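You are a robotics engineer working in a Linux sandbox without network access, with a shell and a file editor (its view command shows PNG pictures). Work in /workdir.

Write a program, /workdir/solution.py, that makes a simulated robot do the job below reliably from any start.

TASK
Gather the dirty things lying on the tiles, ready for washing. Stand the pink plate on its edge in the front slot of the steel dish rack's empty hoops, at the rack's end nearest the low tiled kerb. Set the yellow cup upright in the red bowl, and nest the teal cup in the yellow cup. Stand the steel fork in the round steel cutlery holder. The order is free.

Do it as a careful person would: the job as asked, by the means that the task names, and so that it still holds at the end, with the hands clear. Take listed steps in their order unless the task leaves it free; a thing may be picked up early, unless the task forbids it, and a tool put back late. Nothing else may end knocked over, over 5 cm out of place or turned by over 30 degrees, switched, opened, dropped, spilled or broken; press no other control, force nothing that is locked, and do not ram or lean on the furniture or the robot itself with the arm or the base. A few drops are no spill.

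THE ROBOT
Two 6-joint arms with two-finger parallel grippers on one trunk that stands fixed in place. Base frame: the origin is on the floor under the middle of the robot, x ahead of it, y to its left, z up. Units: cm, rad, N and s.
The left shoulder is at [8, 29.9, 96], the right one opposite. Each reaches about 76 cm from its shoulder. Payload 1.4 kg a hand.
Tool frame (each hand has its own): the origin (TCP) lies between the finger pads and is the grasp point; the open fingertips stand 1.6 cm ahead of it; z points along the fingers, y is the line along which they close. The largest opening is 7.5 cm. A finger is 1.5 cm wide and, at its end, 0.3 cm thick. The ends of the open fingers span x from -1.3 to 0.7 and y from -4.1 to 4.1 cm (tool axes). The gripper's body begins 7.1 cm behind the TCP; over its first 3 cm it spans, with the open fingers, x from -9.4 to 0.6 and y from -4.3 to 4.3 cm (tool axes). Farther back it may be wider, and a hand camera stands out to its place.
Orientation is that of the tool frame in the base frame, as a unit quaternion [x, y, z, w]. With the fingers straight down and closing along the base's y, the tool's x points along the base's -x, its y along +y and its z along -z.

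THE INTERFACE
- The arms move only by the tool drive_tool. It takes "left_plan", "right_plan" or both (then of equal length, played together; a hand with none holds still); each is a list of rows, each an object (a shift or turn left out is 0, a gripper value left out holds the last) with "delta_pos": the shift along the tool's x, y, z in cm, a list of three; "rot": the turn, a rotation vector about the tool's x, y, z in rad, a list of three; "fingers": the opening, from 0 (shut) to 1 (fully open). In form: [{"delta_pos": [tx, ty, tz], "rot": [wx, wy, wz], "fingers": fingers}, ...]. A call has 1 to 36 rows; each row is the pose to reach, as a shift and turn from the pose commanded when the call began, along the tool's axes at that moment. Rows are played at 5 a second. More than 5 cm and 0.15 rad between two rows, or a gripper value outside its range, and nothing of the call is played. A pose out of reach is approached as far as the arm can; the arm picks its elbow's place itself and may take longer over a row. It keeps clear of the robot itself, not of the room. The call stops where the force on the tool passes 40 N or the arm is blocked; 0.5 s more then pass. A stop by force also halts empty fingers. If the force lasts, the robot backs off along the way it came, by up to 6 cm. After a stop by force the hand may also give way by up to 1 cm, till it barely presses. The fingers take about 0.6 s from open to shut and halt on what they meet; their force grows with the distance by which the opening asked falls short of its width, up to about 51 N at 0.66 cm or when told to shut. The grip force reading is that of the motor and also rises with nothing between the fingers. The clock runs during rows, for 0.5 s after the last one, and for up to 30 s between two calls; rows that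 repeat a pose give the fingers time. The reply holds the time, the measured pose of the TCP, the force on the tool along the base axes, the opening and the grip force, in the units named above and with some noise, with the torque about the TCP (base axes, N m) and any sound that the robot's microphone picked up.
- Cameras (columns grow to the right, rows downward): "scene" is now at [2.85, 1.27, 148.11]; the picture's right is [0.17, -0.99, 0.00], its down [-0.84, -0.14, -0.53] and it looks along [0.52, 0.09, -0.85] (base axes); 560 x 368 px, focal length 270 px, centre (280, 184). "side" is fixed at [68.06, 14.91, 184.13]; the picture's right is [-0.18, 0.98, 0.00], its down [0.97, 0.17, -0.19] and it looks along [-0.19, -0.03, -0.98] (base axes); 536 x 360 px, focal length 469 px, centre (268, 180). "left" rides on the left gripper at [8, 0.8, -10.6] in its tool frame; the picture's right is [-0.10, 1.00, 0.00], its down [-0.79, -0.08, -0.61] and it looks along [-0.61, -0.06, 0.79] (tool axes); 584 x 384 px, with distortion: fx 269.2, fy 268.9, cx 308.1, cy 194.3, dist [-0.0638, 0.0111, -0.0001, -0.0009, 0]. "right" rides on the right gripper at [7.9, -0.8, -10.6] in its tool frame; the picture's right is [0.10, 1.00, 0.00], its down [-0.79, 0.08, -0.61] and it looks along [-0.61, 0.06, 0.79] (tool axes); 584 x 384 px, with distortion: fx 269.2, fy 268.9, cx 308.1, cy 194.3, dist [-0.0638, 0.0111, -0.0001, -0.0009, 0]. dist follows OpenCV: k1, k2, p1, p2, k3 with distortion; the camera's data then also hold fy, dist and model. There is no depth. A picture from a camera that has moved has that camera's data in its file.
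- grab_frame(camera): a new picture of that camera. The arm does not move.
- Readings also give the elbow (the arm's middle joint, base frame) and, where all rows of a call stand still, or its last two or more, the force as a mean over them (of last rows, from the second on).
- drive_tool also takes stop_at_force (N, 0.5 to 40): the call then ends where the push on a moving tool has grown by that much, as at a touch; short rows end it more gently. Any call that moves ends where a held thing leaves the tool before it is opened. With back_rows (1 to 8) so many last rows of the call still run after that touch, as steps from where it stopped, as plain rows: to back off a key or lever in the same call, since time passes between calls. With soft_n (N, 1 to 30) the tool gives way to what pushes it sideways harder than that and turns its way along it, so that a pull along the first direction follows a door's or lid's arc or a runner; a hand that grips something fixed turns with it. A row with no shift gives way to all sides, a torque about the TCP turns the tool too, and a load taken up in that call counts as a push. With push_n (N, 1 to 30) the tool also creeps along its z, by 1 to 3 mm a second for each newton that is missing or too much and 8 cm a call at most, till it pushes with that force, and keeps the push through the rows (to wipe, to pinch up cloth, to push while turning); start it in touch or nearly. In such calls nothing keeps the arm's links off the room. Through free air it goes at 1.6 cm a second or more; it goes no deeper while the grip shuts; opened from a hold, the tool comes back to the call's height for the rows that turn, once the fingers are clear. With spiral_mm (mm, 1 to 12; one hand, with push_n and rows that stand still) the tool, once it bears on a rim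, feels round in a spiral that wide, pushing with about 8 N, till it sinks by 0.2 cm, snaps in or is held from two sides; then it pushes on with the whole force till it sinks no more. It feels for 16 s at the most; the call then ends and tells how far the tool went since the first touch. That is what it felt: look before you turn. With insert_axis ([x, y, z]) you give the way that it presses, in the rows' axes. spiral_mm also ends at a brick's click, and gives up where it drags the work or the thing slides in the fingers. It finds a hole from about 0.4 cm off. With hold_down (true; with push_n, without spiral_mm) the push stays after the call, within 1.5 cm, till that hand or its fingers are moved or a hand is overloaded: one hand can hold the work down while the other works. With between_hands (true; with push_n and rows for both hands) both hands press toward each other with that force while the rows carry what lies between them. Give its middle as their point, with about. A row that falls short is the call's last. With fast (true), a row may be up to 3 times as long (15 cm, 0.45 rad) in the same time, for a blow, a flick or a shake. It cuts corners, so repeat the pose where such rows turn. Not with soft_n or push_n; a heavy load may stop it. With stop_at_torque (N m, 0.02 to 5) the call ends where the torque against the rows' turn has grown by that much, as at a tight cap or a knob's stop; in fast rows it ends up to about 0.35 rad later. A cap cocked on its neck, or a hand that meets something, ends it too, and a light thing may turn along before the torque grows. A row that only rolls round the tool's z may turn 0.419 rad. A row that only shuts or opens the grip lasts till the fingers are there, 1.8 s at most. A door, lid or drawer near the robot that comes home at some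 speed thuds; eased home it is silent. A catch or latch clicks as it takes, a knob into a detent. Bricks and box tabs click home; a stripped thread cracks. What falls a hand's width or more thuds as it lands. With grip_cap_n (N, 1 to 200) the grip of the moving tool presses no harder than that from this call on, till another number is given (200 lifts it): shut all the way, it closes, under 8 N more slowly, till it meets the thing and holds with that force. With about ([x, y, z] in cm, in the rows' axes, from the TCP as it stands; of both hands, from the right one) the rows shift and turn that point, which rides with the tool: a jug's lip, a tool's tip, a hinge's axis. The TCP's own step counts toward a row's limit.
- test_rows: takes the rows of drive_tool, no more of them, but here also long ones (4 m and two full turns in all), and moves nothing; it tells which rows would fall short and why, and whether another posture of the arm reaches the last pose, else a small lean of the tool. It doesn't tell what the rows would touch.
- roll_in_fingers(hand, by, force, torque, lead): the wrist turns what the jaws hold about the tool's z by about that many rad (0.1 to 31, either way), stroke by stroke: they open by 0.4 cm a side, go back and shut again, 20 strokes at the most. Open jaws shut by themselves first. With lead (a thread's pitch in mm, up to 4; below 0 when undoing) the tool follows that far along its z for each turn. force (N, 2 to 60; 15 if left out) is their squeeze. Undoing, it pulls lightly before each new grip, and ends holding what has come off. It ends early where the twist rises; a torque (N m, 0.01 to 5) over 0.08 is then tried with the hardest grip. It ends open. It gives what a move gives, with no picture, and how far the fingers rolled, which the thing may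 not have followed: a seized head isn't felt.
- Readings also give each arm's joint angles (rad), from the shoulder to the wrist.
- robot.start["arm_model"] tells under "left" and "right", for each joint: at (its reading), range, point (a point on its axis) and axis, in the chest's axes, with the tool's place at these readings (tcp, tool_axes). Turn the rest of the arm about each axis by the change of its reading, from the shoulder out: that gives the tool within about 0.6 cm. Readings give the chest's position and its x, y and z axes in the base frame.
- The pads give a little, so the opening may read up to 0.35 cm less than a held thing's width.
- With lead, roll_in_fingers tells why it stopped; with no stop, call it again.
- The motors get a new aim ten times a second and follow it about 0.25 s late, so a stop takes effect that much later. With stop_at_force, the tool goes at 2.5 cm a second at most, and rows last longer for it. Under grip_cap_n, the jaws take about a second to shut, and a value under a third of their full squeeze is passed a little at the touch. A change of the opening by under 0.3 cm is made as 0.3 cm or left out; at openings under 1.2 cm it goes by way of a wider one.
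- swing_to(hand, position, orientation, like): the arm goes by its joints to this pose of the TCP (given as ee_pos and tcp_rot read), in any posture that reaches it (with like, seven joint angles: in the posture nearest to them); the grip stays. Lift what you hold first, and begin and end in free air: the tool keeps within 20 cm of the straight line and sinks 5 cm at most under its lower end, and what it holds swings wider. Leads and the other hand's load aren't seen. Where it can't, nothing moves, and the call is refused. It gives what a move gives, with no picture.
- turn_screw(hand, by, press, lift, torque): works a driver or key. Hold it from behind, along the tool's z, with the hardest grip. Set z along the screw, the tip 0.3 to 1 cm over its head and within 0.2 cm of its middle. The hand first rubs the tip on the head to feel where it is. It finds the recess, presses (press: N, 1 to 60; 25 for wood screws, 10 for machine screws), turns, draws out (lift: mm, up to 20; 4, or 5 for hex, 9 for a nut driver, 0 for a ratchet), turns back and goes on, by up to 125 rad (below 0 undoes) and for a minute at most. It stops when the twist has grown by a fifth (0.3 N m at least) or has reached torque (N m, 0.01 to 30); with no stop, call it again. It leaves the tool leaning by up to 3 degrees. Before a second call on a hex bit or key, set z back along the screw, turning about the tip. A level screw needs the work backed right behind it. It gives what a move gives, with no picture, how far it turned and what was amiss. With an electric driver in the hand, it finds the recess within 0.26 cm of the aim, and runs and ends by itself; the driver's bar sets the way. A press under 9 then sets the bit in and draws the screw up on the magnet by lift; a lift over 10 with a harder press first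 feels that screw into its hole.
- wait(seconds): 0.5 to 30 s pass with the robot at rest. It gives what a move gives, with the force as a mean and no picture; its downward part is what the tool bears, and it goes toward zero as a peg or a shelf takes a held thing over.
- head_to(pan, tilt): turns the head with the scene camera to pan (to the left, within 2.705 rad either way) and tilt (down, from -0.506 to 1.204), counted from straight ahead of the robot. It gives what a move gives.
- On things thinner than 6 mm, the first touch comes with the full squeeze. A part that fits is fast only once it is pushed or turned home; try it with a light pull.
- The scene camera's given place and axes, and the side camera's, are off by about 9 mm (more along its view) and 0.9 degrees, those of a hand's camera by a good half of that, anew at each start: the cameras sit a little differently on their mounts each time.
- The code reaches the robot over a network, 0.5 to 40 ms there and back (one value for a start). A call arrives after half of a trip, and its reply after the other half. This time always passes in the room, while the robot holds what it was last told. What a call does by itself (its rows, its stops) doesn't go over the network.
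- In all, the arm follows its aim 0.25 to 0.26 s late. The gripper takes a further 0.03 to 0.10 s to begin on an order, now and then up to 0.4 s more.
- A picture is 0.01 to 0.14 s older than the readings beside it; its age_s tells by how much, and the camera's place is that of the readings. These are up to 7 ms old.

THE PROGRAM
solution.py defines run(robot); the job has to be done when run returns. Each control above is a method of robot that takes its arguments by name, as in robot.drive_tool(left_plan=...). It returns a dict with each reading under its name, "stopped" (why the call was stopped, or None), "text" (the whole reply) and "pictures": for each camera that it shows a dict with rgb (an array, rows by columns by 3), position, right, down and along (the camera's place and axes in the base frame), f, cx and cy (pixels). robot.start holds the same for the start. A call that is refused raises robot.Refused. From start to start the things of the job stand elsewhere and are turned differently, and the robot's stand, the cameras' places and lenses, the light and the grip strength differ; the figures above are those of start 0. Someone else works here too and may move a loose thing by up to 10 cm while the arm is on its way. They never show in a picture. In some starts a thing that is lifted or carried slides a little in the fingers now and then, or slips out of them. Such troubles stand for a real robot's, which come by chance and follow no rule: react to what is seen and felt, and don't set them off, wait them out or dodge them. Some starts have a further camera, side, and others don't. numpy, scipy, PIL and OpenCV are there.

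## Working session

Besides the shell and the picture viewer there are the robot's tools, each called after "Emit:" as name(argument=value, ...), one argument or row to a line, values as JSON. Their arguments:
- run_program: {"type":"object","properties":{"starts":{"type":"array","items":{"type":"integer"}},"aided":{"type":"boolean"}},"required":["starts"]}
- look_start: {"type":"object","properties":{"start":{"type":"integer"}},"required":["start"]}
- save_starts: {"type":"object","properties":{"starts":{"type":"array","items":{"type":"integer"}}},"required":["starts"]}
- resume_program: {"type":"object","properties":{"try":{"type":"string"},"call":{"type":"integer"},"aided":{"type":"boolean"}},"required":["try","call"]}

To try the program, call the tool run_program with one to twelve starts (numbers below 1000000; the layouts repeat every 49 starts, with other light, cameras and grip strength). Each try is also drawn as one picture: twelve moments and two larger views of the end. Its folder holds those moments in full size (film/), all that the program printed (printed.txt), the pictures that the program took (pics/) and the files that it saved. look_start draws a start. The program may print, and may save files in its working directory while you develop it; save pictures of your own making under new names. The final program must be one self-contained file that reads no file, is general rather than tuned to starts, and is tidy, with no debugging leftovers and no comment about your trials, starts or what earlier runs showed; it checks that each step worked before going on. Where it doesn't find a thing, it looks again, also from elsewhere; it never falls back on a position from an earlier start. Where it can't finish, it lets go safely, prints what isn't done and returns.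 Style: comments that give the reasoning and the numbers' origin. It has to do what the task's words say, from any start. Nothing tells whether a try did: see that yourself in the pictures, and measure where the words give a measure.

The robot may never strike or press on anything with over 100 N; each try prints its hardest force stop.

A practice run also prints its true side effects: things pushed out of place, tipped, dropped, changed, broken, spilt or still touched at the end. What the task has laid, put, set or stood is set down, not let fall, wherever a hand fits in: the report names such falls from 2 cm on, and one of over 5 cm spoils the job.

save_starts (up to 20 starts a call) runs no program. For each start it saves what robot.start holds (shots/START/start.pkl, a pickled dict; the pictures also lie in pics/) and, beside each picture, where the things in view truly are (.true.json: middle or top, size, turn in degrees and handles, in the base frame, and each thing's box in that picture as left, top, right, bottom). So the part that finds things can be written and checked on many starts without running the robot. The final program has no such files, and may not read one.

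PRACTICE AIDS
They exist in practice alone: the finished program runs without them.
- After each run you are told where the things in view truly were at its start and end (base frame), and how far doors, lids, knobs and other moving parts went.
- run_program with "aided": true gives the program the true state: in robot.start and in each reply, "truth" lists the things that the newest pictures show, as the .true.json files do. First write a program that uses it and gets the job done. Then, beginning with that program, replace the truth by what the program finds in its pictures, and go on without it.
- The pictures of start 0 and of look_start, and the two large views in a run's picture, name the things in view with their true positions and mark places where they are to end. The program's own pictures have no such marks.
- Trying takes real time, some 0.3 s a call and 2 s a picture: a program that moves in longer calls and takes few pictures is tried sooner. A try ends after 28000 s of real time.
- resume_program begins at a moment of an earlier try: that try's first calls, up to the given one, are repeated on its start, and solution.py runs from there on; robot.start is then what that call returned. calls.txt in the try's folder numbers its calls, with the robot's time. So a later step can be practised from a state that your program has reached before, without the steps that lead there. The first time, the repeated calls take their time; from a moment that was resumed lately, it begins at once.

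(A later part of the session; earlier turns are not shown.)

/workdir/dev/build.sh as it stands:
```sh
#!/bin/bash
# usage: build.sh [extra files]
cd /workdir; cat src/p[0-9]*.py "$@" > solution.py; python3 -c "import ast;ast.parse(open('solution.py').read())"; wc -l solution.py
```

```bash
cd /workdir && dev/build.sh dev/dbg.py && cat src/p2_room.py && df -h /workdir | tail -1
```

```text
1837 solution.py


# --------------------------------------------------------------------------------------------
# The washing place. The room frame has its origin on the floor under the plate's slot, x into
# the rack, y toward the kerb and z up. The fixtures' shapes are given in this frame; where the
# frame lies is found in the pictures. Sizes are triangulated from camera views.
# --------------------------------------------------------------------------------------------
TILES = 75.0                                   # height of the counter
COUNTER_EDGE = -58.0
# Tile joints as (axis they are constant in, that coordinate, from, to).
TILE_JOINTS = [(0, -43.3, -58, 21), (0, -23.3, -58, 21), (1, 4.65, -56, -9),
               (1, -15.35, -56, -9), (1, -35.35, -56, -9), (1, -55.35, -56, -9)]
RAIL_TOP = 88.6                                # the rails that carry the hoops and the plate
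HOOP_X = [-2.9, 3.0, 8.4, 13.3, 19.0, 24.4]    # the slot lies between the first two
HOOP_HALF_WIDTH, HOOP_RISE = 8.4, 5.8
FAR_HOOPS = (2.1, -52.0, 0.0)                  # the same hoops again, at the rack's other end


def hoop(x, angles):
    return np.column_stack([np.full(len(angles), x), HOOP_HALF_WIDTH * np.sin(angles),
                            RAIL_TOP + HOOP_RISE * np.cos(angles)])


def joint_marks(view, reach):
    """Finds the dark tile joints within reach (cm) of where the view expects them.

    Returns the marks' rays in the camera's frame, their axes and their true coordinates.
    """
    across = np.arange(-reach - 0.7, reach + 0.71, 0.1)
    along = np.linspace(-1.4, 1.4, 9)
    marks = []
    for axis, place, first, last in TILE_JOINTS:
        stations = np.arange(first, last, 2.5)
        points = np.full((len(stations), len(along), len(across), 3), TILES)
        points[..., axis] = place + across
        points[..., 1 - axis] = (stations[:, None] + along)[..., None]
        grey = view.sample(view.grey, points)
        depth = np.nan_to_num(np.minimum(grey[..., :-14], grey[..., 14:]) - grey[..., 7:-7], nan=-1)
        # The tiles' dots are dark too, but only a joint is dark all along a station.
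        depth = gaussian_filter1d(np.sort(depth, 1)[:, 2:6].mean(1), 1.0, axis=1)
        for profile, station in zip(depth, stations):
            k = profile.argmax()
            if profile[k] > 0.09 and 0 < k < len(profile) - 1:
                weight = np.clip(profile - 0.4 * profile[k], 0, None)
                weight[np.abs(np.arange(len(profile)) - k) > 4] = 0
                point = np.full(3, TILES)
                point[axis], point[1 - axis] = place + np.average(across[7:-7], weights=weight), station
                marks.append((*point, axis, place))
    marks = np.reshape(marks, (-1, 5))
    return carry(inverse(view.pose), marks[:, :3]), marks[:, 3].astype(int), marks[:, 4]


def register(view, prior, guess=np.zeros(6)):
    """Corrects a camera pose of known uncertainty until the tile joints fit.

    Returns the correction (a twist in the camera's frame), its covariance and how many marks
    agree within a millimetre, counted for the direction of joints that has fewer.
    """
    x, stiffness = np.array(guess, float), np.linalg.inv(prior)
    for reach, scales in ((3.0, (1.0, 0.4)), (1.2, (0.3, 0.12)), (0.6, (0.07,))):
        rays, axes, places = joint_marks(view.at(view.pose @ twist(x)), reach)
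        if len(rays) < 8:
            return np.zeros(6), prior, 0

        def misses(x):
            pose = view.pose @ twist(x)
            d = rays @ pose[:3, :3].T
            return pose[axes, 3] + d[np.arange(len(d)), axes] * (TILES - pose[2, 3]) / d[:, 2] - places

        for scale in np.repeat(scales, 5):     # ever less weight for marks that do not fit
            miss, slope = misses(x), jacobian(misses, x)
            weighted = slope.T / (1 + (miss / scale) ** 2) ** 2 / 0.1 ** 2
            information = weighted @ slope + stiffness
            x = x - np.linalg.solve(information, weighted @ miss + stiffness @ x)
    return x, np.linalg.inv(information), np.bincount(axes[np.abs(misses(x)) < 0.1], minlength=2).min()


def tile_matches(view):
    """Poses of the base in the room frame at which the tile joints fit a view in the base frame."""
    steps = np.arange(-75, 75, 0.25)
    grid = np.stack([*np.meshgrid(steps, steps, indexing="ij"), np.full((len(steps),) * 2, TILES)], -1)
    middle = shift(50)                         # the middle of the arms' working space
    plan = np.nan_to_num(view.sample(view.grey, carry(middle, grid)))
    pattern = np.zeros((2, 121, 121), np.float32)            # 1 cm a cell, origin in the middle
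    for axis, place, first, last in TILE_JOINTS:
        pattern[axis, 60 + round(place), 60 + first:60 + last] = 1
    found = []
    for degrees in np.arange(-80, 81, 1.5):    # the robot faces the counter, more or less
        spin = cv2.getRotationMatrix2D((len(steps) / 2,) * 2, -degrees, 1)
        turned, score = cv2.warpAffine(plan, spin, plan.shape), 0
        for axis, image in enumerate((turned, turned.T)):
            smooth = cv2.blur(image, (13, 1))
            before, behind = np.roll(smooth, 3, 0), np.roll(smooth, -3, 0)
            depth = np.minimum(before, behind) - smooth - np.abs(before - behind) / 2
            lines = cv2.dilate(np.clip(depth - 0.04, 0, 0.12), np.ones((7, 1)))[::4, ::4]
            match = cv2.filter2D(lines, -1, pattern[axis], borderType=cv2.BORDER_CONSTANT)
            score = score + (match.T if axis else match)
        for i, j in np.argwhere(score == cv2.dilate(score, np.ones((9, 9)))):
            found.append((score[i, j], degrees, steps[4 * i], steps[4 * j]))
    return [inverse(middle @ turn(2, degrees * DEG) @ shift(x, y))
            for _, degrees, x, y in sorted(found, reverse=True)[:30]]


def rack_match(view, slop):
    """How well bright wires show where the empty hoops should be, give or take slop (cm)."""
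    wires = np.vstack([hoop(x, np.linspace(-0.9, 0.9, 11)) for x in HOOP_X])
    wires = np.vstack([wires, wires + FAR_HOOPS])
    tries = np.array(list(itertools.product(np.arange(-slop, slop + 0.01, 0.4), [-slop, 0, slop], [0])))
    points = wires + tries[:, None]
    wire, before, behind = (view.sample(view.grey, points + (dx, 0, 0)) for dx in (0, -2, 2))
    return np.clip(np.nan_to_num(wire - np.maximum(before, behind)), -0.1, 0.4).mean(1).max()


def scene_prior(pose):
    """Uncertainty of the scene camera's pose: its mount (0.9 cm, 0.9 degrees) and the stand."""
    def with_stand(x):
        return untwist(inverse(pose) @ shift(x[0], x[1]) @ turn(2, x[2]) @ pose)

    slope = jacobian(with_stand, np.zeros(3)) * (3.0, 3.0, 3 * DEG)
    return slope @ slope.T + np.diag([0.9] * 3 + [0.9 * DEG] * 3) ** 2


def locate_room(view):
    """Returns the scene camera's pose in the room frame and how well the rack matched.

    The tile joints repeat, so several frames fit them; the hoops pick the right one.
    """
    candidates = [view.at(base @ view.pose) for base in tile_matches(view)]
    best = (None, 0.0)
    for placed in sorted(candidates, key=lambda c: -rack_match(c, 2.0))[:8]:
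        x, _, agreeing = register(placed, scene_prior(placed.pose))
        match = rack_match(placed.at(placed.pose @ twist(x)), 0.8) * min(1, agreeing / 18)
        if match > best[1]:
            best = (placed.pose @ twist(x), match)
    return best


# --------------------------------------------------------------------------------------------
# The fingers as the hand camera sees them
# --------------------------------------------------------------------------------------------
# Corners of a finger's outline in the tool frame, y counted outward from the pad.
FINGER_OUTLINE = np.array([[0.42, 3.23, -6.9], [0.37, 0.9, -1.0], [0.42, 0.37, 1.68],
                           [0.31, 0.11, 1.70], [-0.87, 0.05, 1.42], [-4.83, 0.29, -2.82]])


def fit_hand_camera(view, gap):
    """The camera's true pose in the tool frame, from the outline of the open fingers.

    The mount is off by about 5 mm, too much for a thin fork. The view is in the tool frame.
    """
    pieces = list(zip(FINGER_OUTLINE, FINGER_OUTLINE[1:], (10, 10, 2, 4, 12)))
    points = np.vstack([a + np.outer((np.arange(n) + 0.5) / n, b - a) for a, b, n in pieces])
    ways = np.vstack([np.tile(unit(b - a), (n, 1)) for a, b, n in pieces])
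    half, mirror = len(points), np.array([1, -1, 1])
    points = points + (0, gap / 2, 0)
    points, ways = np.vstack([points, points * mirror]), np.vstack([ways, -ways * mirror])
    bright = cv2.GaussianBlur(np.log(view.rgb.astype(np.float32).max(2) + 12), (0, 0), 0.8)

    def value(pixels):
        return map_coordinates(bright, [pixels[..., 1], pixels[..., 0]], order=1, mode="nearest")

    def seen(x, points=points):
        return view.at(view.pose @ twist(x)).project(points)

    def outward(x):
        way = seen(x, points + 0.01 * ways) - seen(x)
        return np.column_stack([-way[:, 1], way[:, 0]]) / np.linalg.norm(way, axis=1)[:, None]

    # First slide each dark outline over the picture, then settle on the edges themselves.
    x = np.zeros(6)
    pixels, normals = seen(x), outward(x)
    slides = np.array(list(itertools.product(range(-36, 37), repeat=2)), float)
    for finger in (slice(0, half), slice(half, None)):
        slid = pixels[finger] + slides[:, None]
        contrast = value(slid + 3 * normals[finger]) - value(slid - 3 * normals[finger])
        pixels[finger] = slid[np.clip(contrast, -0.3, 0.5).mean(1).argmax()]
    x[:3] = least_squares(lambda t: (seen(np.r_[t, 0, 0, 0]) - pixels).ravel(), x[:3]).x
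    steps = np.arange(-4, 4.1, 0.25)[:, None, None]
    for _ in range(3):
        normals = outward(x)
        near = seen(x) + steps * normals
        rise = np.exp(value(near + 0.7 * normals)) - np.exp(value(near - 0.7 * normals))
        edges = near[rise.argmax(0), np.arange(len(points))]
        clear = value(edges + 2.5 * normals) - value(edges - 2.5 * normals) > 0.3
        x = least_squares(lambda x: np.r_[((seen(x) - edges) * normals).sum(1) * clear,
                                          x[:3] / 0.5, x[3:] / 0.006], x, loss="soft_l1").x
    return view.pose @ twist(x), clear.mean()
/dev/vda        252G  2.7G   79G   4% /
```

Emit:
run_program(
  starts=[34,7,36,39,14,20],
  aided=true,
)

```text
start 34: the program ran to its end; ended at 347 s after 195 calls; force stops 2, the hardest at 44 N; side effects: none; picture: runs/017_start34/film.png
truly, at the start (base frame, cm): pink plate middle [53.7, -37.0, 76.7], turned 146.0 degrees; left front plate slot top [68.7, -59.9, 84.5], turned -132.0 degrees; yellow cup middle [41.7, -53.1, 79.0], turned -132.0 degrees; dirty bowl top [39.7, -16.6, 76.0], turned 62.0 degrees; teal cup middle [23.5, -50.9, 79.0], turned 147.0 degrees; dirty cup top [41.7, -53.1, 75.6], turned -132.0 degrees; fork middle [9.2, -46.7, 76.1], turned -121.0 degrees; spoon holder top [22.4, -66.5, 75.4], turned 140.0 degrees; red bowl middle [39.7, -16.6, 78.2], turned 62.0 degrees; steel spoon holder middle [22.4, -66.5, 80.8], turned 140.0 degrees
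truly, at the end (base frame, cm): pink plate middle [68.8, -60.5, 95.2], turned -138.0 degrees; left front plate slot top [68.7, -59.9, 84.5], turned -132.0 degrees; yellow cup middle [40.0, -16.4, 80.0], turned -128.0 degrees; dirty bowl top [39.7, -16.6, 76.0], turned 62.0 degrees; teal cup middle [40.0, -16.4, 84.5], turned -102.0 degrees; dirty cup top [40.0, -16.4, 76.6], turned -128.0 degrees; fork middle [21.7, -68.2, 83.3], turned 61.0 degrees; spoon holder top [22.6, -66.5, 75.4], turned 142.0 degrees; steel spoon holder middle [22.6, -66.5, 80.8], turned 142.0 degrees; steel wok turner middle [9.0, -85.2, 85.1], turned 160.0 degrees; blue scouring sponge middle [35.9, -72.2, 75.9]; big wash pot middle [-0.1, -82.1, 81.3], turned -145.0 degrees
truly, parts that move: blue tap lever turns from 0 (shut) to 90 (open) degrees: 0 at the start, 0 to 0 on the way, 0 at the end
fork: the right arm was stopped: stopped in row 5 (right hand): the held thing left the tool; the commanded pose is now the measured one
fork: the right arm was stopped: stopped in row 4 (right hand): the force on the tool passed its limit at 44 N (the readings are from after the stop); the commanded pose is now the measured one
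fork: the right arm was stopped: stopped in row 4 (right hand): the force on the tool passed its limit at 43 N (the readings are from after the stop); the commanded pose is now the measured one
All four things are in their places.

start 7: the program ran to its end; ended at 238 s after 131 calls; force stops 0; side effects: none; picture: runs/017_start7/film.png
truly, at the start (base frame, cm): pink plate middle [51.5, 11.7, 76.7], turned 3.0 degrees; left front plate slot top [77.9, 2.8, 84.5], turned -92.0 degrees; yellow cup middle [52.9, -9.5, 79.0], turned -92.0 degrees; dirty bowl top [27.0, 10.1, 76.0], turned 162.0 degrees; teal cup middle [42.3, -8.9, 79.0], turned 110.0 degrees; dirty cup top [52.9, -9.5, 75.6], turned -92.0 degrees; fork middle [23.3, -18.7, 76.1], turned 66.0 degrees; spoon holder top [46.5, -21.2, 75.4], turned -92.0 degrees; steel spoon holder middle [46.5, -21.2, 80.8], turned -92.0 degrees; red bowl middle [27.0, 10.1, 78.2], turned 162.0 degrees; blue scouring sponge middle [60.9, -27.7, 75.9]
truly, at the end (base frame, cm): pink plate middle [78.4, 2.3, 95.1], turned -99.0 degrees; left front plate slot top [77.9, 2.8, 84.5], turned -92.0 degrees; yellow cup middle [26.7, 10.5, 80.0], turned -11.0 degrees; dirty bowl top [27.0, 10.2, 76.0], turned 162.0 degrees; teal cup middle [26.7, 10.5, 84.5], turned -139.0 degrees; dirty cup top [26.7, 10.5, 76.6], turned -11.0 degrees; fork middle [48.8, -21.4, 82.7], turned -3.0 degrees; spoon holder top [46.5, -21.2, 75.4], turned -92.0 degrees; big wash pot middle [39.7, -58.6, 81.3], turned -105.0 degrees; steel wok turner middle [48.7, -55.1, 85.1], turned -160.0 degrees; steel spoon holder middle [46.5, -21.2, 80.8], turned -92.0 degrees
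truly, parts that move: blue tap lever turns from 0 (shut) to 90 (open) degrees: 0 at the start, 0 to 0 on the way, 0 at the end
fork: the right arm was stopped: stopped in row 5 (right hand): the held thing left the tool; the commanded pose is now the measured one
All four things are in their places.

start 36: the program ran to its end; ended at 247 s after 145 calls; force stops 0; side effects: none; picture: runs/017_start36/film.png
truly, at the start (base frame, cm): pink plate middle [49.2, 11.8, 76.7], turned 7.0 degrees; left front plate slot top [74.7, 6.3, 84.5], turned -91.0 degrees; yellow cup middle [49.9, -6.5, 79.0], turned -91.0 degrees; dirty bowl top [26.2, 16.8, 76.0], turned -100.0 degrees; teal cup middle [36.3, -7.3, 79.0], turned -57.0 degrees; dirty cup top [49.9, -6.5, 75.6], turned -91.0 degrees; fork middle [26.5, -26.5, 76.1], turned -12.0 degrees; spoon holder top [44.6, -23.6, 75.4], turned 178.0 degrees; red bowl middle [26.2, 16.8, 78.2], turned -100.0 degrees; steel spoon holder middle [44.6, -23.6, 80.8], turned 178.0 degrees
truly, at the end (base frame, cm): pink plate middle [75.9, 6.1, 94.4], turned 100.0 degrees; left front plate slot top [74.7, 6.3, 84.5], turned -91.0 degrees; yellow cup middle [27.1, 18.2, 80.0], turned 172.0 degrees; dirty bowl top [26.2, 16.8, 76.0], turned -100.0 degrees; teal cup middle [27.1, 18.2, 84.5], turned -111.0 degrees; dirty cup top [27.1, 18.2, 76.6], turned 172.0 degrees; fork middle [46.4, -23.6, 83.3], turned 179.0 degrees; steel wok turner middle [46.5, -52.2, 85.1], turned -159.0 degrees; big wash pot middle [37.6, -55.8, 81.3], turned -104.0 degrees; steel spoon holder middle [44.6, -23.6, 80.8], turned 178.0 degrees; red bowl middle [26.2, 16.8, 78.2], turned -100.0 degrees; blue scouring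 sponge middle [58.2, -24.6, 75.9]
yellow cup: the fingers missed the yellow cup
All four things are in their places.

start 39: the program ran to its end; ended at 339 s after 171 calls; force stops 0; side effects: none; picture: runs/017_start39/film.png
truly, at the start (base frame, cm): pink plate middle [50.8, 6.3, 76.7], turned -97.0 degrees; left front plate slot top [76.1, -1.2, 84.5], turned -97.0 degrees; yellow cup middle [46.8, -13.5, 79.0], turned -99.0 degrees; dirty bowl top [28.6, 16.3, 76.0], turned 145.0 degrees; teal cup middle [36.1, -8.4, 79.0], turned -107.0 degrees; dirty cup top [46.8, -13.5, 75.6], turned -99.0 degrees; fork middle [20.5, -18.4, 76.1], turned 79.0 degrees; spoon holder top [42.3, -26.3, 75.4], turned -8.0 degrees; red bowl middle [28.6, 16.3, 78.2], turned 145.0 degrees; steel spoon holder middle [42.3, -26.3, 80.8], turned -8.0 degrees
truly, at the end (base frame, cm): pink plate middle [77.3, -1.5, 94.4], turned 75.0 degrees; left front plate slot top [76.1, -1.2, 84.5], turned -97.0 degrees; yellow cup middle [28.9, 17.2, 80.0], turned -16.0 degrees; dirty bowl top [28.6, 16.3, 76.0], turned 145.0 degrees; teal cup middle [28.9, 17.1, 84.8], turned -88.0 degrees; dirty cup top [28.9, 17.2, 76.6], turned -16.0 degrees; fork middle [43.6, -27.5, 83.3], turned 135.0 degrees; big wash pot middle [33.0, -59.3, 81.3], turned -110.0 degrees; steel wok turner middle [42.3, -56.6, 85.1], turned -164.0 degrees; steel spoon holder middle [42.3, -26.3, 80.8], turned -8.0 degrees; red bowl middle [28.6, 16.3, 78.2], turned 145.0 degrees
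fork: the fork is not where it was
fork: the right arm was stopped: stopped in row 5 (right hand): the held thing left the tool; the commanded pose is now the measured one
fork: the right arm was stopped: stopped in row 5 (right hand): the held thing left the tool; the commanded pose is now the measured one
pink plate: no arm can take the pink plate and bring it to its place
All four things are in their places.

start 14: the program ran to its end; ended at 274 s after 144 calls; force stops 0; side effects: none; picture: runs/017_start14/film.png
truly, at the start (base frame, cm): pink plate middle [52.8, 25.3, 76.7], turned -97.0 degrees; left front plate slot top [79.4, 19.2, 84.5], turned -90.0 degrees; yellow cup middle [50.4, 7.8, 79.0], turned 97.0 degrees; dirty bowl top [27.8, 23.9, 76.0], turned 91.0 degrees; teal cup middle [41.0, 8.1, 79.0], turned 89.0 degrees; dirty cup top [50.4, 7.8, 75.6], turned 97.0 degrees; fork middle [31.8, -13.1, 76.1], turned 33.0 degrees; spoon holder top [48.6, -5.3, 75.4], turned -16.0 degrees; steel wok turner middle [52.2, -39.7, 85.1], turned -158.0 degrees; big wash pot middle [43.4, -43.5, 81.3], turned -103.0 degrees; red bowl middle [27.8, 23.9, 78.2], turned 91.0 degrees; steel spoon holder middle [48.6, -5.3, 80.8], turned -16.0 degrees; blue scouring sponge middle [63.4, -11.9, 75.9]; old pipe offcut middle [75.0, -53.4, 74.8], turned -90.0 degrees
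truly, at the end (base frame, cm): pink plate middle [80.6, 19.0, 94.4], turned 68.0 degrees; left front plate slot top [79.4, 19.2, 84.5], turned -90.0 degrees; yellow cup middle [27.6, 23.9, 80.0], turned 5.0 degrees; dirty bowl top [27.8, 23.9, 76.0], turned 91.0 degrees; teal cup middle [27.6, 23.9, 84.5], turned -149.0 degrees; dirty cup top [27.6, 23.9, 76.6], turned 5.0 degrees; fork middle [50.1, -5.1, 83.3], turned 179.0 degrees; spoon holder top [48.3, -5.0, 75.4], turned -11.0 degrees; big wash pot middle [43.4, -43.5, 81.3], turned -103.0 degrees; steel wok turner middle [52.2, -39.7, 85.1], turned -158.0 degrees; red bowl middle [27.8, 23.9, 78.2], turned 91.0 degrees; steel spoon holder middle [48.3, -5.0, 80.8], turned -11.0 degrees
fork: the fingers missed the fork
All four things are in their places.

start 20: the program ran to its end; ended at 208 s after 124 calls; force stops 0; side effects: none; picture: runs/017_start20/film.png
truly, at the start (base frame, cm): pink plate middle [55.8, 20.2, 76.7], turned 96.0 degrees; left front plate slot top [81.7, 18.0, 84.5], turned -84.0 degrees; yellow cup middle [58.7, 2.2, 79.0], turned -84.0 degrees; dirty bowl top [31.2, 6.0, 76.0], turned 7.0 degrees; teal cup middle [46.1, -0.4, 79.0], turned 20.0 degrees; dirty cup top [58.7, 2.2, 75.6], turned -84.0 degrees; fork middle [36.3, -21.5, 76.1], turned -44.0 degrees; spoon holder top [54.0, -10.4, 75.4], turned -84.0 degrees; red bowl middle [31.2, 6.0, 78.2], turned 7.0 degrees; steel spoon holder middle [54.0, -10.4, 80.8], turned -84.0 degrees
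truly, at the end (base frame, cm): pink plate middle [83.0, 17.8, 94.6], turned -40.0 degrees; left front plate slot top [81.7, 18.0, 84.5], turned -84.0 degrees; yellow cup middle [31.5, 5.8, 80.0], turned -170.0 degrees; dirty bowl top [31.2, 6.0, 76.0], turned 7.0 degrees; teal cup middle [31.5, 5.8, 84.9], turned 3.0 degrees; dirty cup top [31.5, 5.8, 76.6], turned -170.0 degrees; fork middle [55.6, -9.4, 83.3], turned -151.0 degrees; spoon holder top [54.1, -10.4, 75.4], turned -84.0 degrees; big wash pot middle [52.8, -48.3, 81.3], turned -97.0 degrees
truly, parts that move: blue tap lever turns from 0 (shut) to 90 (open) degrees: 0 at the start, 0 to 0 on the way, 0 at the end
All four things are in their places.
```

```bash
cd /workdir && grep -n "stand_fork" runs/017_start34/log.txt; awk '/>stand_fork/{f=1} f' runs/017_start34/log.txt | cut -c1-230 | head -150
```

```text
189:>stand_fork
204:!stand_fork: the right arm was stopped: stopped in row 5 (right hand): the held thing left the tool; the commanded pose is now the measured one
228:>stand_fork
242:!stand_fork: the right arm was stopped: stopped in row 4 (right hand): the force on the tool passed its limit at 44 N (the readings are from after the stop); the commanded pose is now the measured one
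264:>stand_fork
278:!stand_fork: the right arm was stopped: stopped in row 4 (right hand): the force on the tool passed its limit at 43 N (the readings are from after the stop); the commanded pose is now the measured one
300:>stand_fork
322:<stand_fork cpu 4s
337:>stand_fork
>stand_fork
>move_fork   
>reach_for right fork 
   t=181.8 right 13 rows at [-52.91 -31.54  83.97] err [0.1  0.07 0.47] 1.4 deg F [-0.7 -0.4  1.9] gap 4.09 0.0 slack 0.60  
  look 27 right sd 0.15
>refit  fork
     -> [-52.88 -30.63  75.  ] -79
   t=183.5 right 5 rows at [-53.04 -31.69  78.5 ] err [-0.06  0.15  0.  ] 0.6 deg F [-0.3  1.3  1.6] gap 4.09 0.2 slack 0.65  
   t=184.8 right 4 rows at [-52.64 -31.74  77.16] err [0.34 0.1  1.27] 2.0 deg F [-1.9  0.4 10.1] gap 4.11 0.7 slack 0.65  
   t=185.7 right 2 rows at [-52.77 -31.72  77.05] err [0.21 0.12 1.16] 2.4 deg F [-5.1 -2.6 16.7] gap 4.09 0.2 slack 0.65  
   t=187.7 fingers 0 -> 2.16 21.4 [-52.71 -31.5   77.04] F [-2.6 -1.6 17. ]  
>lift right fork 
   t=190.0 right 5 rows at [-53.16 -31.52  79.3 ] err [-0.45 -0.02 -2.74] 4.6 deg F [-1.1 -0.3  0. ] gap 0.0 44.9 slack 0.67 stopped in row 5 (right hand): the held thing left the tool; the commanded pose is now the measured one [
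!lift: the right arm was stopped: stopped in row 5 (right hand): the held thing left the tool; the commanded pose is now the measured one
!move_fork: the right arm was stopped: stopped in row 5 (right hand): the held thing left the tool; the commanded pose is now the measured one
!stand_fork: the right arm was stopped: stopped in row 5 (right hand): the held thing left the tool; the commanded pose is now the measured one
PRINT fork: the right arm was stopped: stopped in row 5 (right hand): the held thing left the tool; the commanded pose is now the measured one
>recover
>let_go right 
   t=191.2 fingers 2.5 -> 2.5 0.1 [-53.18 -31.54  79.3 ] F [-0.6 -0.2 -0.3]  
>back_out right
   t=192.7 right 5 rows at [-53.77 -34.05  84.39] err [ 0.1   0.29 -0.16] 0.7 deg F [ 0.2 -0.4 -1.9] gap 2.5 0.0 slack 0.52  
>survey
   t=195.8 right 13 rows at [-48.11 -28.77 101.64] err [ 0.02 -0.12 -0.21] 0.6 deg F [-1.3  2.4 -2.8] gap 2.5 0.1 slack 0.09  
      TRUE fork [-52.21 -29.85  75.9 ] tilt 99 yaw -92 [74.0, 77.8] 
  overview 28
>look_at  
   t=199.4 right 13 rows at [-40.42 -38.72 105.65] err [-0.32  0.32  0.34] 0.5 deg F [ 0.7  4.5 -3.4] gap 2.5 0.0 slack 0.22  
  look 29 right sd 0.10
>look_at  
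   t=203.9 right 14 rows at [-51.09 -32.44  93.8 ] err [ 0.37 -0.32  0.32] 1.3 deg F [ 0.6 -1.   1.5] gap 2.5 0.0 slack 0.23  
  look 30 right sd 0.09
   t=206.4 right 4 rows at [-48.25 -28.81 101.1 ] err [-0.11 -0.15 -0.74] 1.6 deg F [-1.5  0.  -3.7] gap 2.5 0.1 slack 0.10  
     red bowl ([-50.8, 12.2, 74.9], 8, 0) 
     teal cup ([-50.1, 12.8, 80.5], -1, 0) PLACED
     yellow cup ([-50.8, 12.2, 76.0], 0, 0) PLACED
     pink plate ([1.2, -0.7, 95.7], 4, 88) PLACED
     cutlery holder ([-29.4, -36.0, 75.0], 0, 0) 
     fork ([-53.0, -30.4, 76.2], -94, 99) 
>stand_fork
>move_fork   
>reach_for right fork 
   t=212.4 right 16 rows at [-52.71 -34.89  83.93] err [ 0.4  -0.05  0.43] 1.3 deg F [-2.7 -2.3  0.1] gap 3.9 0.1 slack 0.50  
  look 31 right sd 0.13
>refit  fork
     -> [-53.11 -30.86  76.15] -94
   t=214.1 right 5 rows at [-53.45 -35.42  79.23] err [0.18 0.56 0.73] 1.9 deg F [1.7 3.3 4.5] gap 3.9 0.1 slack 0.46  
   t=214.8 right 1 rows at [-53.39 -35.49  79.21] err [0.23 0.48 0.71] 2.4 deg F [1.2 1.  7.4] gap 3.89 0.0 slack 0.46  
   t=215.6 right 1 rows at [-53.48 -35.55  79.12] err [0.14 0.43 0.62] 2.3 deg F [0.  0.1 8.6] gap 3.89 0.1 slack 0.46  
   t=216.3 right 1 rows at [-53.42 -35.58  79.07] err [0.2  0.39 0.58] 2.1 deg F [-1.3  1.5 11.6] gap 3.89 0.1 slack 0.46  
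   t=217.8 right 5 rows at [-52.77 -35.41  78.87] err [0.85 0.57 2.97] 6.2 deg F [-2.5  3.3 27.1] gap 3.89 0.1 slack 0.45  
   t=219.2 right 4 rows at [-52.31 -34.71  79.9 ] err [1.31 1.26 4.01] 10.5 deg F [0.  0.4 1.9] gap 3.9 0.0 slack 0.45 stopped in row 4 (right hand): the force on the tool passed its limit at 44 N (the readings are from after the 
!move_fork: the right arm was stopped: stopped in row 4 (right hand): the force on the tool passed its limit at 44 N (the readings are from after the stop); the commanded pose is now the measured one
!stand_fork: the right arm was stopped: stopped in row 4 (right hand): the force on the tool passed its limit at 44 N (the readings are from after the stop); the commanded pose is now the measured one
PRINT fork: the right arm was stopped: stopped in row 4 (right hand): the force on the tool passed its limit at 44 N (the readings are from after the stop); the commanded pose is now the measured one
>recover
>back_out right
   t=220.8 right 5 rows at [-54.93 -37.89  83.  ] err [-0.18 -0.17 -1.48] 2.9 deg F [ 0.6  0.7 -1.8] gap 3.9 0.1 slack 0.36  
   t=221.7 right 2 rows at [-54.86 -37.64  84.55] err [-0.11  0.07  0.07] 1.0 deg F [-0.3 -1.3 -2.7] gap 3.9 0.2 slack 0.35  
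>survey
   t=225.6 right 17 rows at [-48.26 -28.85 101.75] err [-0.13 -0.2  -0.09] 0.6 deg F [-1.   0.5 -3.1] gap 3.9 0.1 slack 0.09  
  overview 32
>look_at  
   t=228.0 right 7 rows at [-31.34 -36.89  94.47] err [-0.21  0.09  0.95] 0.5 deg F [-4.7  8.7 -3.6] gap 3.9 0.0 slack 0.22  
  look 33 right sd 0.08
>look_at  
   t=231.3 right 9 rows at [-51.37 -32.9   93.13] err [ 0.39 -0.2  -0.34] 1.3 deg F [ 1.4 -3.4  0.5] gap 3.9 0.0 slack 0.24  
  look 34 right sd 0.08
   t=233.4 right 4 rows at [-48.21 -28.93 101.48] err [-0.08 -0.29 -0.35] 0.6 deg F [-1.1  1.  -3.3] gap 3.9 0.0 slack 0.10  
     red bowl ([-50.8, 12.2, 74.9], 5, 0) 
     teal cup ([-50.1, 12.8, 80.5], 1, 0) PLACED
     yellow cup ([-50.8, 12.2, 76.0], 0, 0) PLACED
     pink plate ([0.9, -0.7, 95.9], 16, 88) PLACED
     cutlery holder ([-29.6, -36.0, 75.0], 0, 0) 
     fork ([-52.9, -30.6, 76.2], -93, 99) 
>stand_fork
>move_fork   
>reach_for right fork 
   t=239.5 right 16 rows at [-52.86 -34.73  84.  ] err [0.05 0.36 0.51] 0.8 deg F [ 0.5 -0.3  1.4] gap 3.9 0.0 slack 0.51  
  look 35 right sd 0.12
>refit  fork
     -> [-53.07 -30.57  76.15] -94
   t=241.2 right 5 rows at [-53.25 -35.53  79.2 ] err [0.41 0.14 0.7 ] 2.2 deg F [1.7 1.7 6. ] gap 3.9 0.4 slack 0.46  
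   t=241.9 right 1 rows at [-53.22 -35.51  79.15] err [0.44 0.16 0.66] 2.0 deg F [0.9 1.9 9.2] gap 3.9 0.1 slack 0.46  
   t=242.6 right 1 rows at [-53.29 -35.56  79.09] err [0.36 0.11 0.59] 2.0 deg F [ 0.5 -0.3  9. ] gap 3.9 0.2 slack 0.46  
   t=243.3 right 1 rows at [-53.3  -35.61  79.01] err [0.35 0.06 0.52] 1.7 deg F [-1.3 -0.6 13.4] gap 3.9 0.1 slack 0.46  
   t=244.6 right 4 rows at [-52.75 -35.3   78.69] err [0.91 0.37 2.79] 6.9 deg F [-1.1  0.8 30.2] gap 3.91 0.3 slack 0.44  
   t=246.1 right 4 rows at [-52.32 -34.54  79.56] err [1.33 1.13 3.67] 10.3 deg F [-0.1 -0.1  1.7] gap 3.9 0.1 slack 0.44 stopped in row 4 (right hand): the force on the tool passed its limit at 43 N (the readings are from after t
!move_fork: the right arm was stopped: stopped in row 4 (right hand): the force on the tool passed its limit at 43 N (the readings are from after the stop); the commanded pose is now the measured one
!stand_fork: the right arm was stopped: stopped in row 4 (right hand): the force on the tool passed its limit at 43 N (the readings are from after the stop); the commanded pose is now the measured one
PRINT fork: the right arm was stopped: stopped in row 4 (right hand): the force on the tool passed its limit at 43 N (the readings are from after the stop); the commanded pose is now the measured one
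>recover
>back_out right
   t=247.6 right 5 rows at [-54.92 -37.51  82.96] err [-0.08 -0.07 -1.2 ] 2.4 deg F [ 3.4  0.8 -0.7] gap 3.9 0.1 slack 0.35  
   t=248.5 right 2 rows at [-55.08 -37.53  84.06] err [-0.23 -0.09 -0.1 ] 1.3 deg F [-0.3 -1.3 -2.4] gap 3.9 0.0 slack 0.34  
>survey
   t=252.5 right 17 rows at [-48.06 -28.76 101.91] err [ 0.06 -0.13  0.09] 1.0 deg F [ 1.3 -1.3 -0.9] gap 3.9 0.0 slack 0.09  
  overview 36
>look_at  
   t=254.8 right 7 rows at [-31.66 -36.96  94.15] err [-0.34  0.01  0.63] 0.4 deg F [-2.7  7.3 -2.4] gap 3.9 0.0 slack 0.23  
  look 37 right sd 0.08
>look_at  
   t=258.1 right 9 rows at [-51.18 -32.42  93.13] err [ 0.51 -0.04 -0.34] 1.1 deg F [ 1.2 -5.4  1.6] gap 3.9 0.1 slack 0.25  
  look 38 right sd 0.07
   t=260.3 right 4 rows at [-48.29 -28.75 101.58] err [-0.17 -0.11 -0.23] 0.7 deg F [-0.1  0.3 -3.2] gap 3.9 0.1 slack 0.09  
     red bowl ([-50.8, 12.3, 74.9], 10, 0) 
     teal cup ([-50.1, 12.8, 80.5], -1, 0) PLACED
     yellow cup ([-50.8, 12.3, 76.0], 0, 0) PLACED
     pink plate ([1.2, -0.6, 95.7], -32, 88) PLACED
     cutlery holder ([-29.6, -36.0, 75.0], 0, 0) 
     fork ([-52.7, -30.2, 76.2], -97, 99) 
>stand_fork
>move_fork   
>reach_for right fork 
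   t=266.0 right 15 rows at [-51.88 -31.62  83.92] err [ 0.03 -0.1   0.42] 1.1 deg F [ 0.2 -0.7  2.4] gap 3.6 0.1 slack 0.61  
  look 39 right sd 0.11
>refit  fork
     -> [-52.82 -30.57  76.15] -97
   t=267.6 right 5 rows at [-51.98 -31.85  78.5 ] err [0.07 0.02 0.  ] 0.4 deg F [0.2 0.9 2.1] gap 3.6 0.2 slack 0.60  
   t=268.9 right 4 rows at [-51.38 -31.73  78.01] err [0.68 0.14 2.12] 4.1 deg F [-1.2  3.  19.2] gap 3.58 0.0 slack 0.59  
   t=270.1 right 3 rows at [-51.49 -31.39  77.82] err [0.57 0.48 1.93] 4.7 deg F [-5.3  2.5 31.5] gap 3.57 0.0 slack 0.59  
   t=273.1 fingers 0 -> 0.47 24.1 [-50.7  -31.9   77.85] F [-2.4  0.9 30.2]  
>lift right fork 
   t=274.6 right 5 rows at [-51.98 -31.74  78.42] err [-1.28  0.16 -4.43] 8.8 deg F [-2.1 -1.7 -3.9] gap 0.44 22.9 slack 0.63  
   t=286.9 right 45 rows at [-37.71 -11.43  80.45] err [-0.01  0.1  -0.04] 0.3 deg F [-3.7 -0.8  2.7] gap 0.44 22.2 slack 0.65  
   t=288.6 right 6 rows at [-37.28 -11.61  77.  ] err [ 0.43 -0.08  0.81] 1.2 deg F [-2.2  0.7 10.1] gap 0.44 22.1 slack 0.64  
   t=289.5 right 2 rows at [-37.27 -11.59  76.95] err [ 0.43 -0.06  0.76] 1.9 deg F [-0.4  2.3 11.3] gap 0.44 22.4 slack 0.64  
>let_go right 
   t=290.6 fingers 2.64 -> 2.63 0.0 [-37.01 -11.4   76.92] F [-0.2 -0.2 11.2]  
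>back_out right
   t=292.1 right 5 rows at [-39.6   -9.5   80.21] err [-0.79 -0.7  -1.8 ] 3.1 deg F [-0.5  0.1 -2.4] gap 2.64 0.0 slack 0.75  
   t=293.1 right 2 rows at [-38.97  -8.7   81.88] err [-0.16  0.11 -0.13] 0.8 deg F [-0.5 -0.8 -3.6] gap 2.64 0.0 slack 0.77  
<move_fork cpu 4s
<stand_fork cpu 4s
>survey
   t=298.4 right 24 rows at [-48.37 -28.48 101.67] err [-0.25  0.15 -0.14] 0.9 deg F [ 0.  -0.8 -1.7] gap 2.64 0.0 slack 0.09  
      TRUE fork [-37.01 -12.24  75.9 ] tilt 99 yaw 133 [74.0, 77.8] 
  overview 40
>look_at  
   t=301.8 right 12 rows at [-40.37 -38.92 105.69] err [-0.27  0.11  0.38] 1.2 deg F [ 0.5  4.5 -3.6] gap 2.64 0.0 slack 0.22  
  look 41 right sd 0.09
   t=306.4 right 12 rows at [-47.75 -29.05 101.88] err [ 0.37 -0.4   0.07] 0.9 deg F [ 1.7 -5.9  2.4] gap 2.64 0.0 slack 0.09  
     red bowl ([-50.8, 12.2, 74.9], 8, 0) 
     teal cup ([-50.1, 12.8, 80.5], 0, 0) PLACED
     yellow cup ([-50.8, 12.2, 76.0], 0, 0) PLACED
     pink plate ([1.0, -0.7, 95.8], -38, 88) PLACED
     cutlery holder ([-29.4, -36.0, 75.0], 0, 0) 
     fork ([-35.7, -11.2, 76.2], 134, 99) 
>stand_fork
>reach_for right fork 
```

```bash
cd /workdir && cat dev/t_v.py dev/lib.py; cd dev; python3 t_v.py 017_start34 27 28 31 32 33 39; ls ../runs/017_start34 ../runs/017_start34/film
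```

```text
from lib import *
def allthings():
    T=mk(); T['holder']=Round("cutlery holder",HOLDER_RINGS); T['fork']=Thing('fork',FORK_POINTS); T['fork'].hues=None
    return {t.name:t for t in T.values()}
def show(run,ks,cols=3,marks=True):
    V=views(run); TH=allthings(); ims=[]
    for k in ks:
        v=V[k]; im=v.rgb.copy()
        if marks:
            P=dict(v.more[0])
            for n,h,T in v.more[1]:
                if n: P[n]=T@h
            for n,p in P.items():
                if p is not None:
                    cs,_=cv2.findContours(convex_mask(v,carry(p,TH[n].points)),cv2.RETR_LIST,cv2.CHAIN_APPROX_NONE); cv2.drawContours(im,cs,-1,(0,255,0),1)
        cv2.putText(im,f'{k} {v.cam}',(5,15),0,.5,(255,255,0),1); ims.append(im)
    sheet(ims,cols)
if __name__=='__main__': show(sys.argv[1],[int(a) for a in sys.argv[2:]],3 if len(sys.argv)>6 else 2)
import sys,pickle,glob,json,time,os
sys.path.insert(0,'/workdir/dev')
for f in sorted(glob.glob('/workdir/src/p[0-9]*.py')): exec(compile(open(f).read(),f,'exec'))
np.set_printoptions(precision=2,suppress=True,linewidth=170)
def load(i):
    s=pickle.load(open(f'/workdir/shots/{i}/start.pkl','rb'))
    T={}
    for f in glob.glob(f'/workdir/shots/{i}/pics/*.true.json'):
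        for t in json.load(open(f))['things']: T[t['name']]=t
    return s,T
def trueroom(T):
    t=T['left front plate slot']; return inverse(shift(t['top'][0],t['top'][1])@turn(2,math.radians(t['yaw']+90)))
_C=None
def regview(i,cam='scene'):
    global _C
    if _C is None: _C=pickle.load(open('/workdir/dev/cams.pkl','rb'))
    s,T=load(i); c=_C[(i,cam)]; G=shift(*c.t); G[:3,:3]=c.R
    return View(s['pictures'][cam]).at(G)
def views(run):
    out=[]; f=open(glob.glob(f'/workdir/runs/{run}*/views.pkl')[0],'rb')
    while True:
        try: L=pickle.load(f)
        except EOFError: return out
        for n,d,T,g,*more in (L if isinstance(L,list) else [L]):
            v=View.__new__(View); v.__dict__=d; v.toolpose=T; v.gap=g; v.cam=n; v.more=more
            v.grey=np.log(cv2.cvtColor(v.rgb,cv2.COLOR_RGB2GRAY).astype(np.float32)+12); v.hsv=cv2.split(cv2.cvtColor(v.rgb.astype(np.float32),cv2.COLOR_RGB2HSV)); out.append(v)
def mk():
    return dict(plate=Round("pink plate", PLATE_RINGS, (-55, -10), 0.24),bowl=Round("red bowl", BOWL_RINGS, (-10, 22), 0.45),yellow=Round("yellow cup", CUP_RINGS, (26, 65), 0.42),teal=Round("teal cup", CUP_RINGS, (160, 205), 0.28))
def overlay(v,items,text=''):
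    im=v.rgb.copy()
    for th,P in items:
        if th.hues:
            cs,_=cv2.findContours(th.coloured(v),cv2.RETR_LIST,cv2.CHAIN_APPROX_NONE); cv2.drawContours(im,cs,-1,(0,0,255),1)
        if P is not None:
            cs,_=cv2.findContours(convex_mask(v,carry(P,th.points)),cv2.RETR_LIST,cv2.CHAIN_APPROX_NONE); cv2.drawContours(im,cs,-1,(0,255,0),1)
    cv2.putText(im,text,(5,15),0,.5,(255,255,0),1); return im
def sheet(ims,cols=3,out='/workdir/m0.png',size=(584,384)):
    ims=[cv2.resize(i,size) if i.shape[1::-1]!=size else i for i in ims]
    while len(ims)%cols: ims.append(ims[0]*0)
    cv2.imwrite(out,np.vstack([np.hstack(ims[k:k+cols]) for k in range(0,len(ims),cols)])[...,::-1])
../runs/017_start34:
calls.txt
film
film.png
log.txt
pics
printed.txt
solution.py
views.pkl

../runs/017_start34/film:
00_0s.png
01_21s.png
02_51s.png
03_73s.png
04_98s.png
05_116s.png
06_160s.png
07_193s.png
08_226s.png
09_266s.png
10_316s.png
11_347s.png
```

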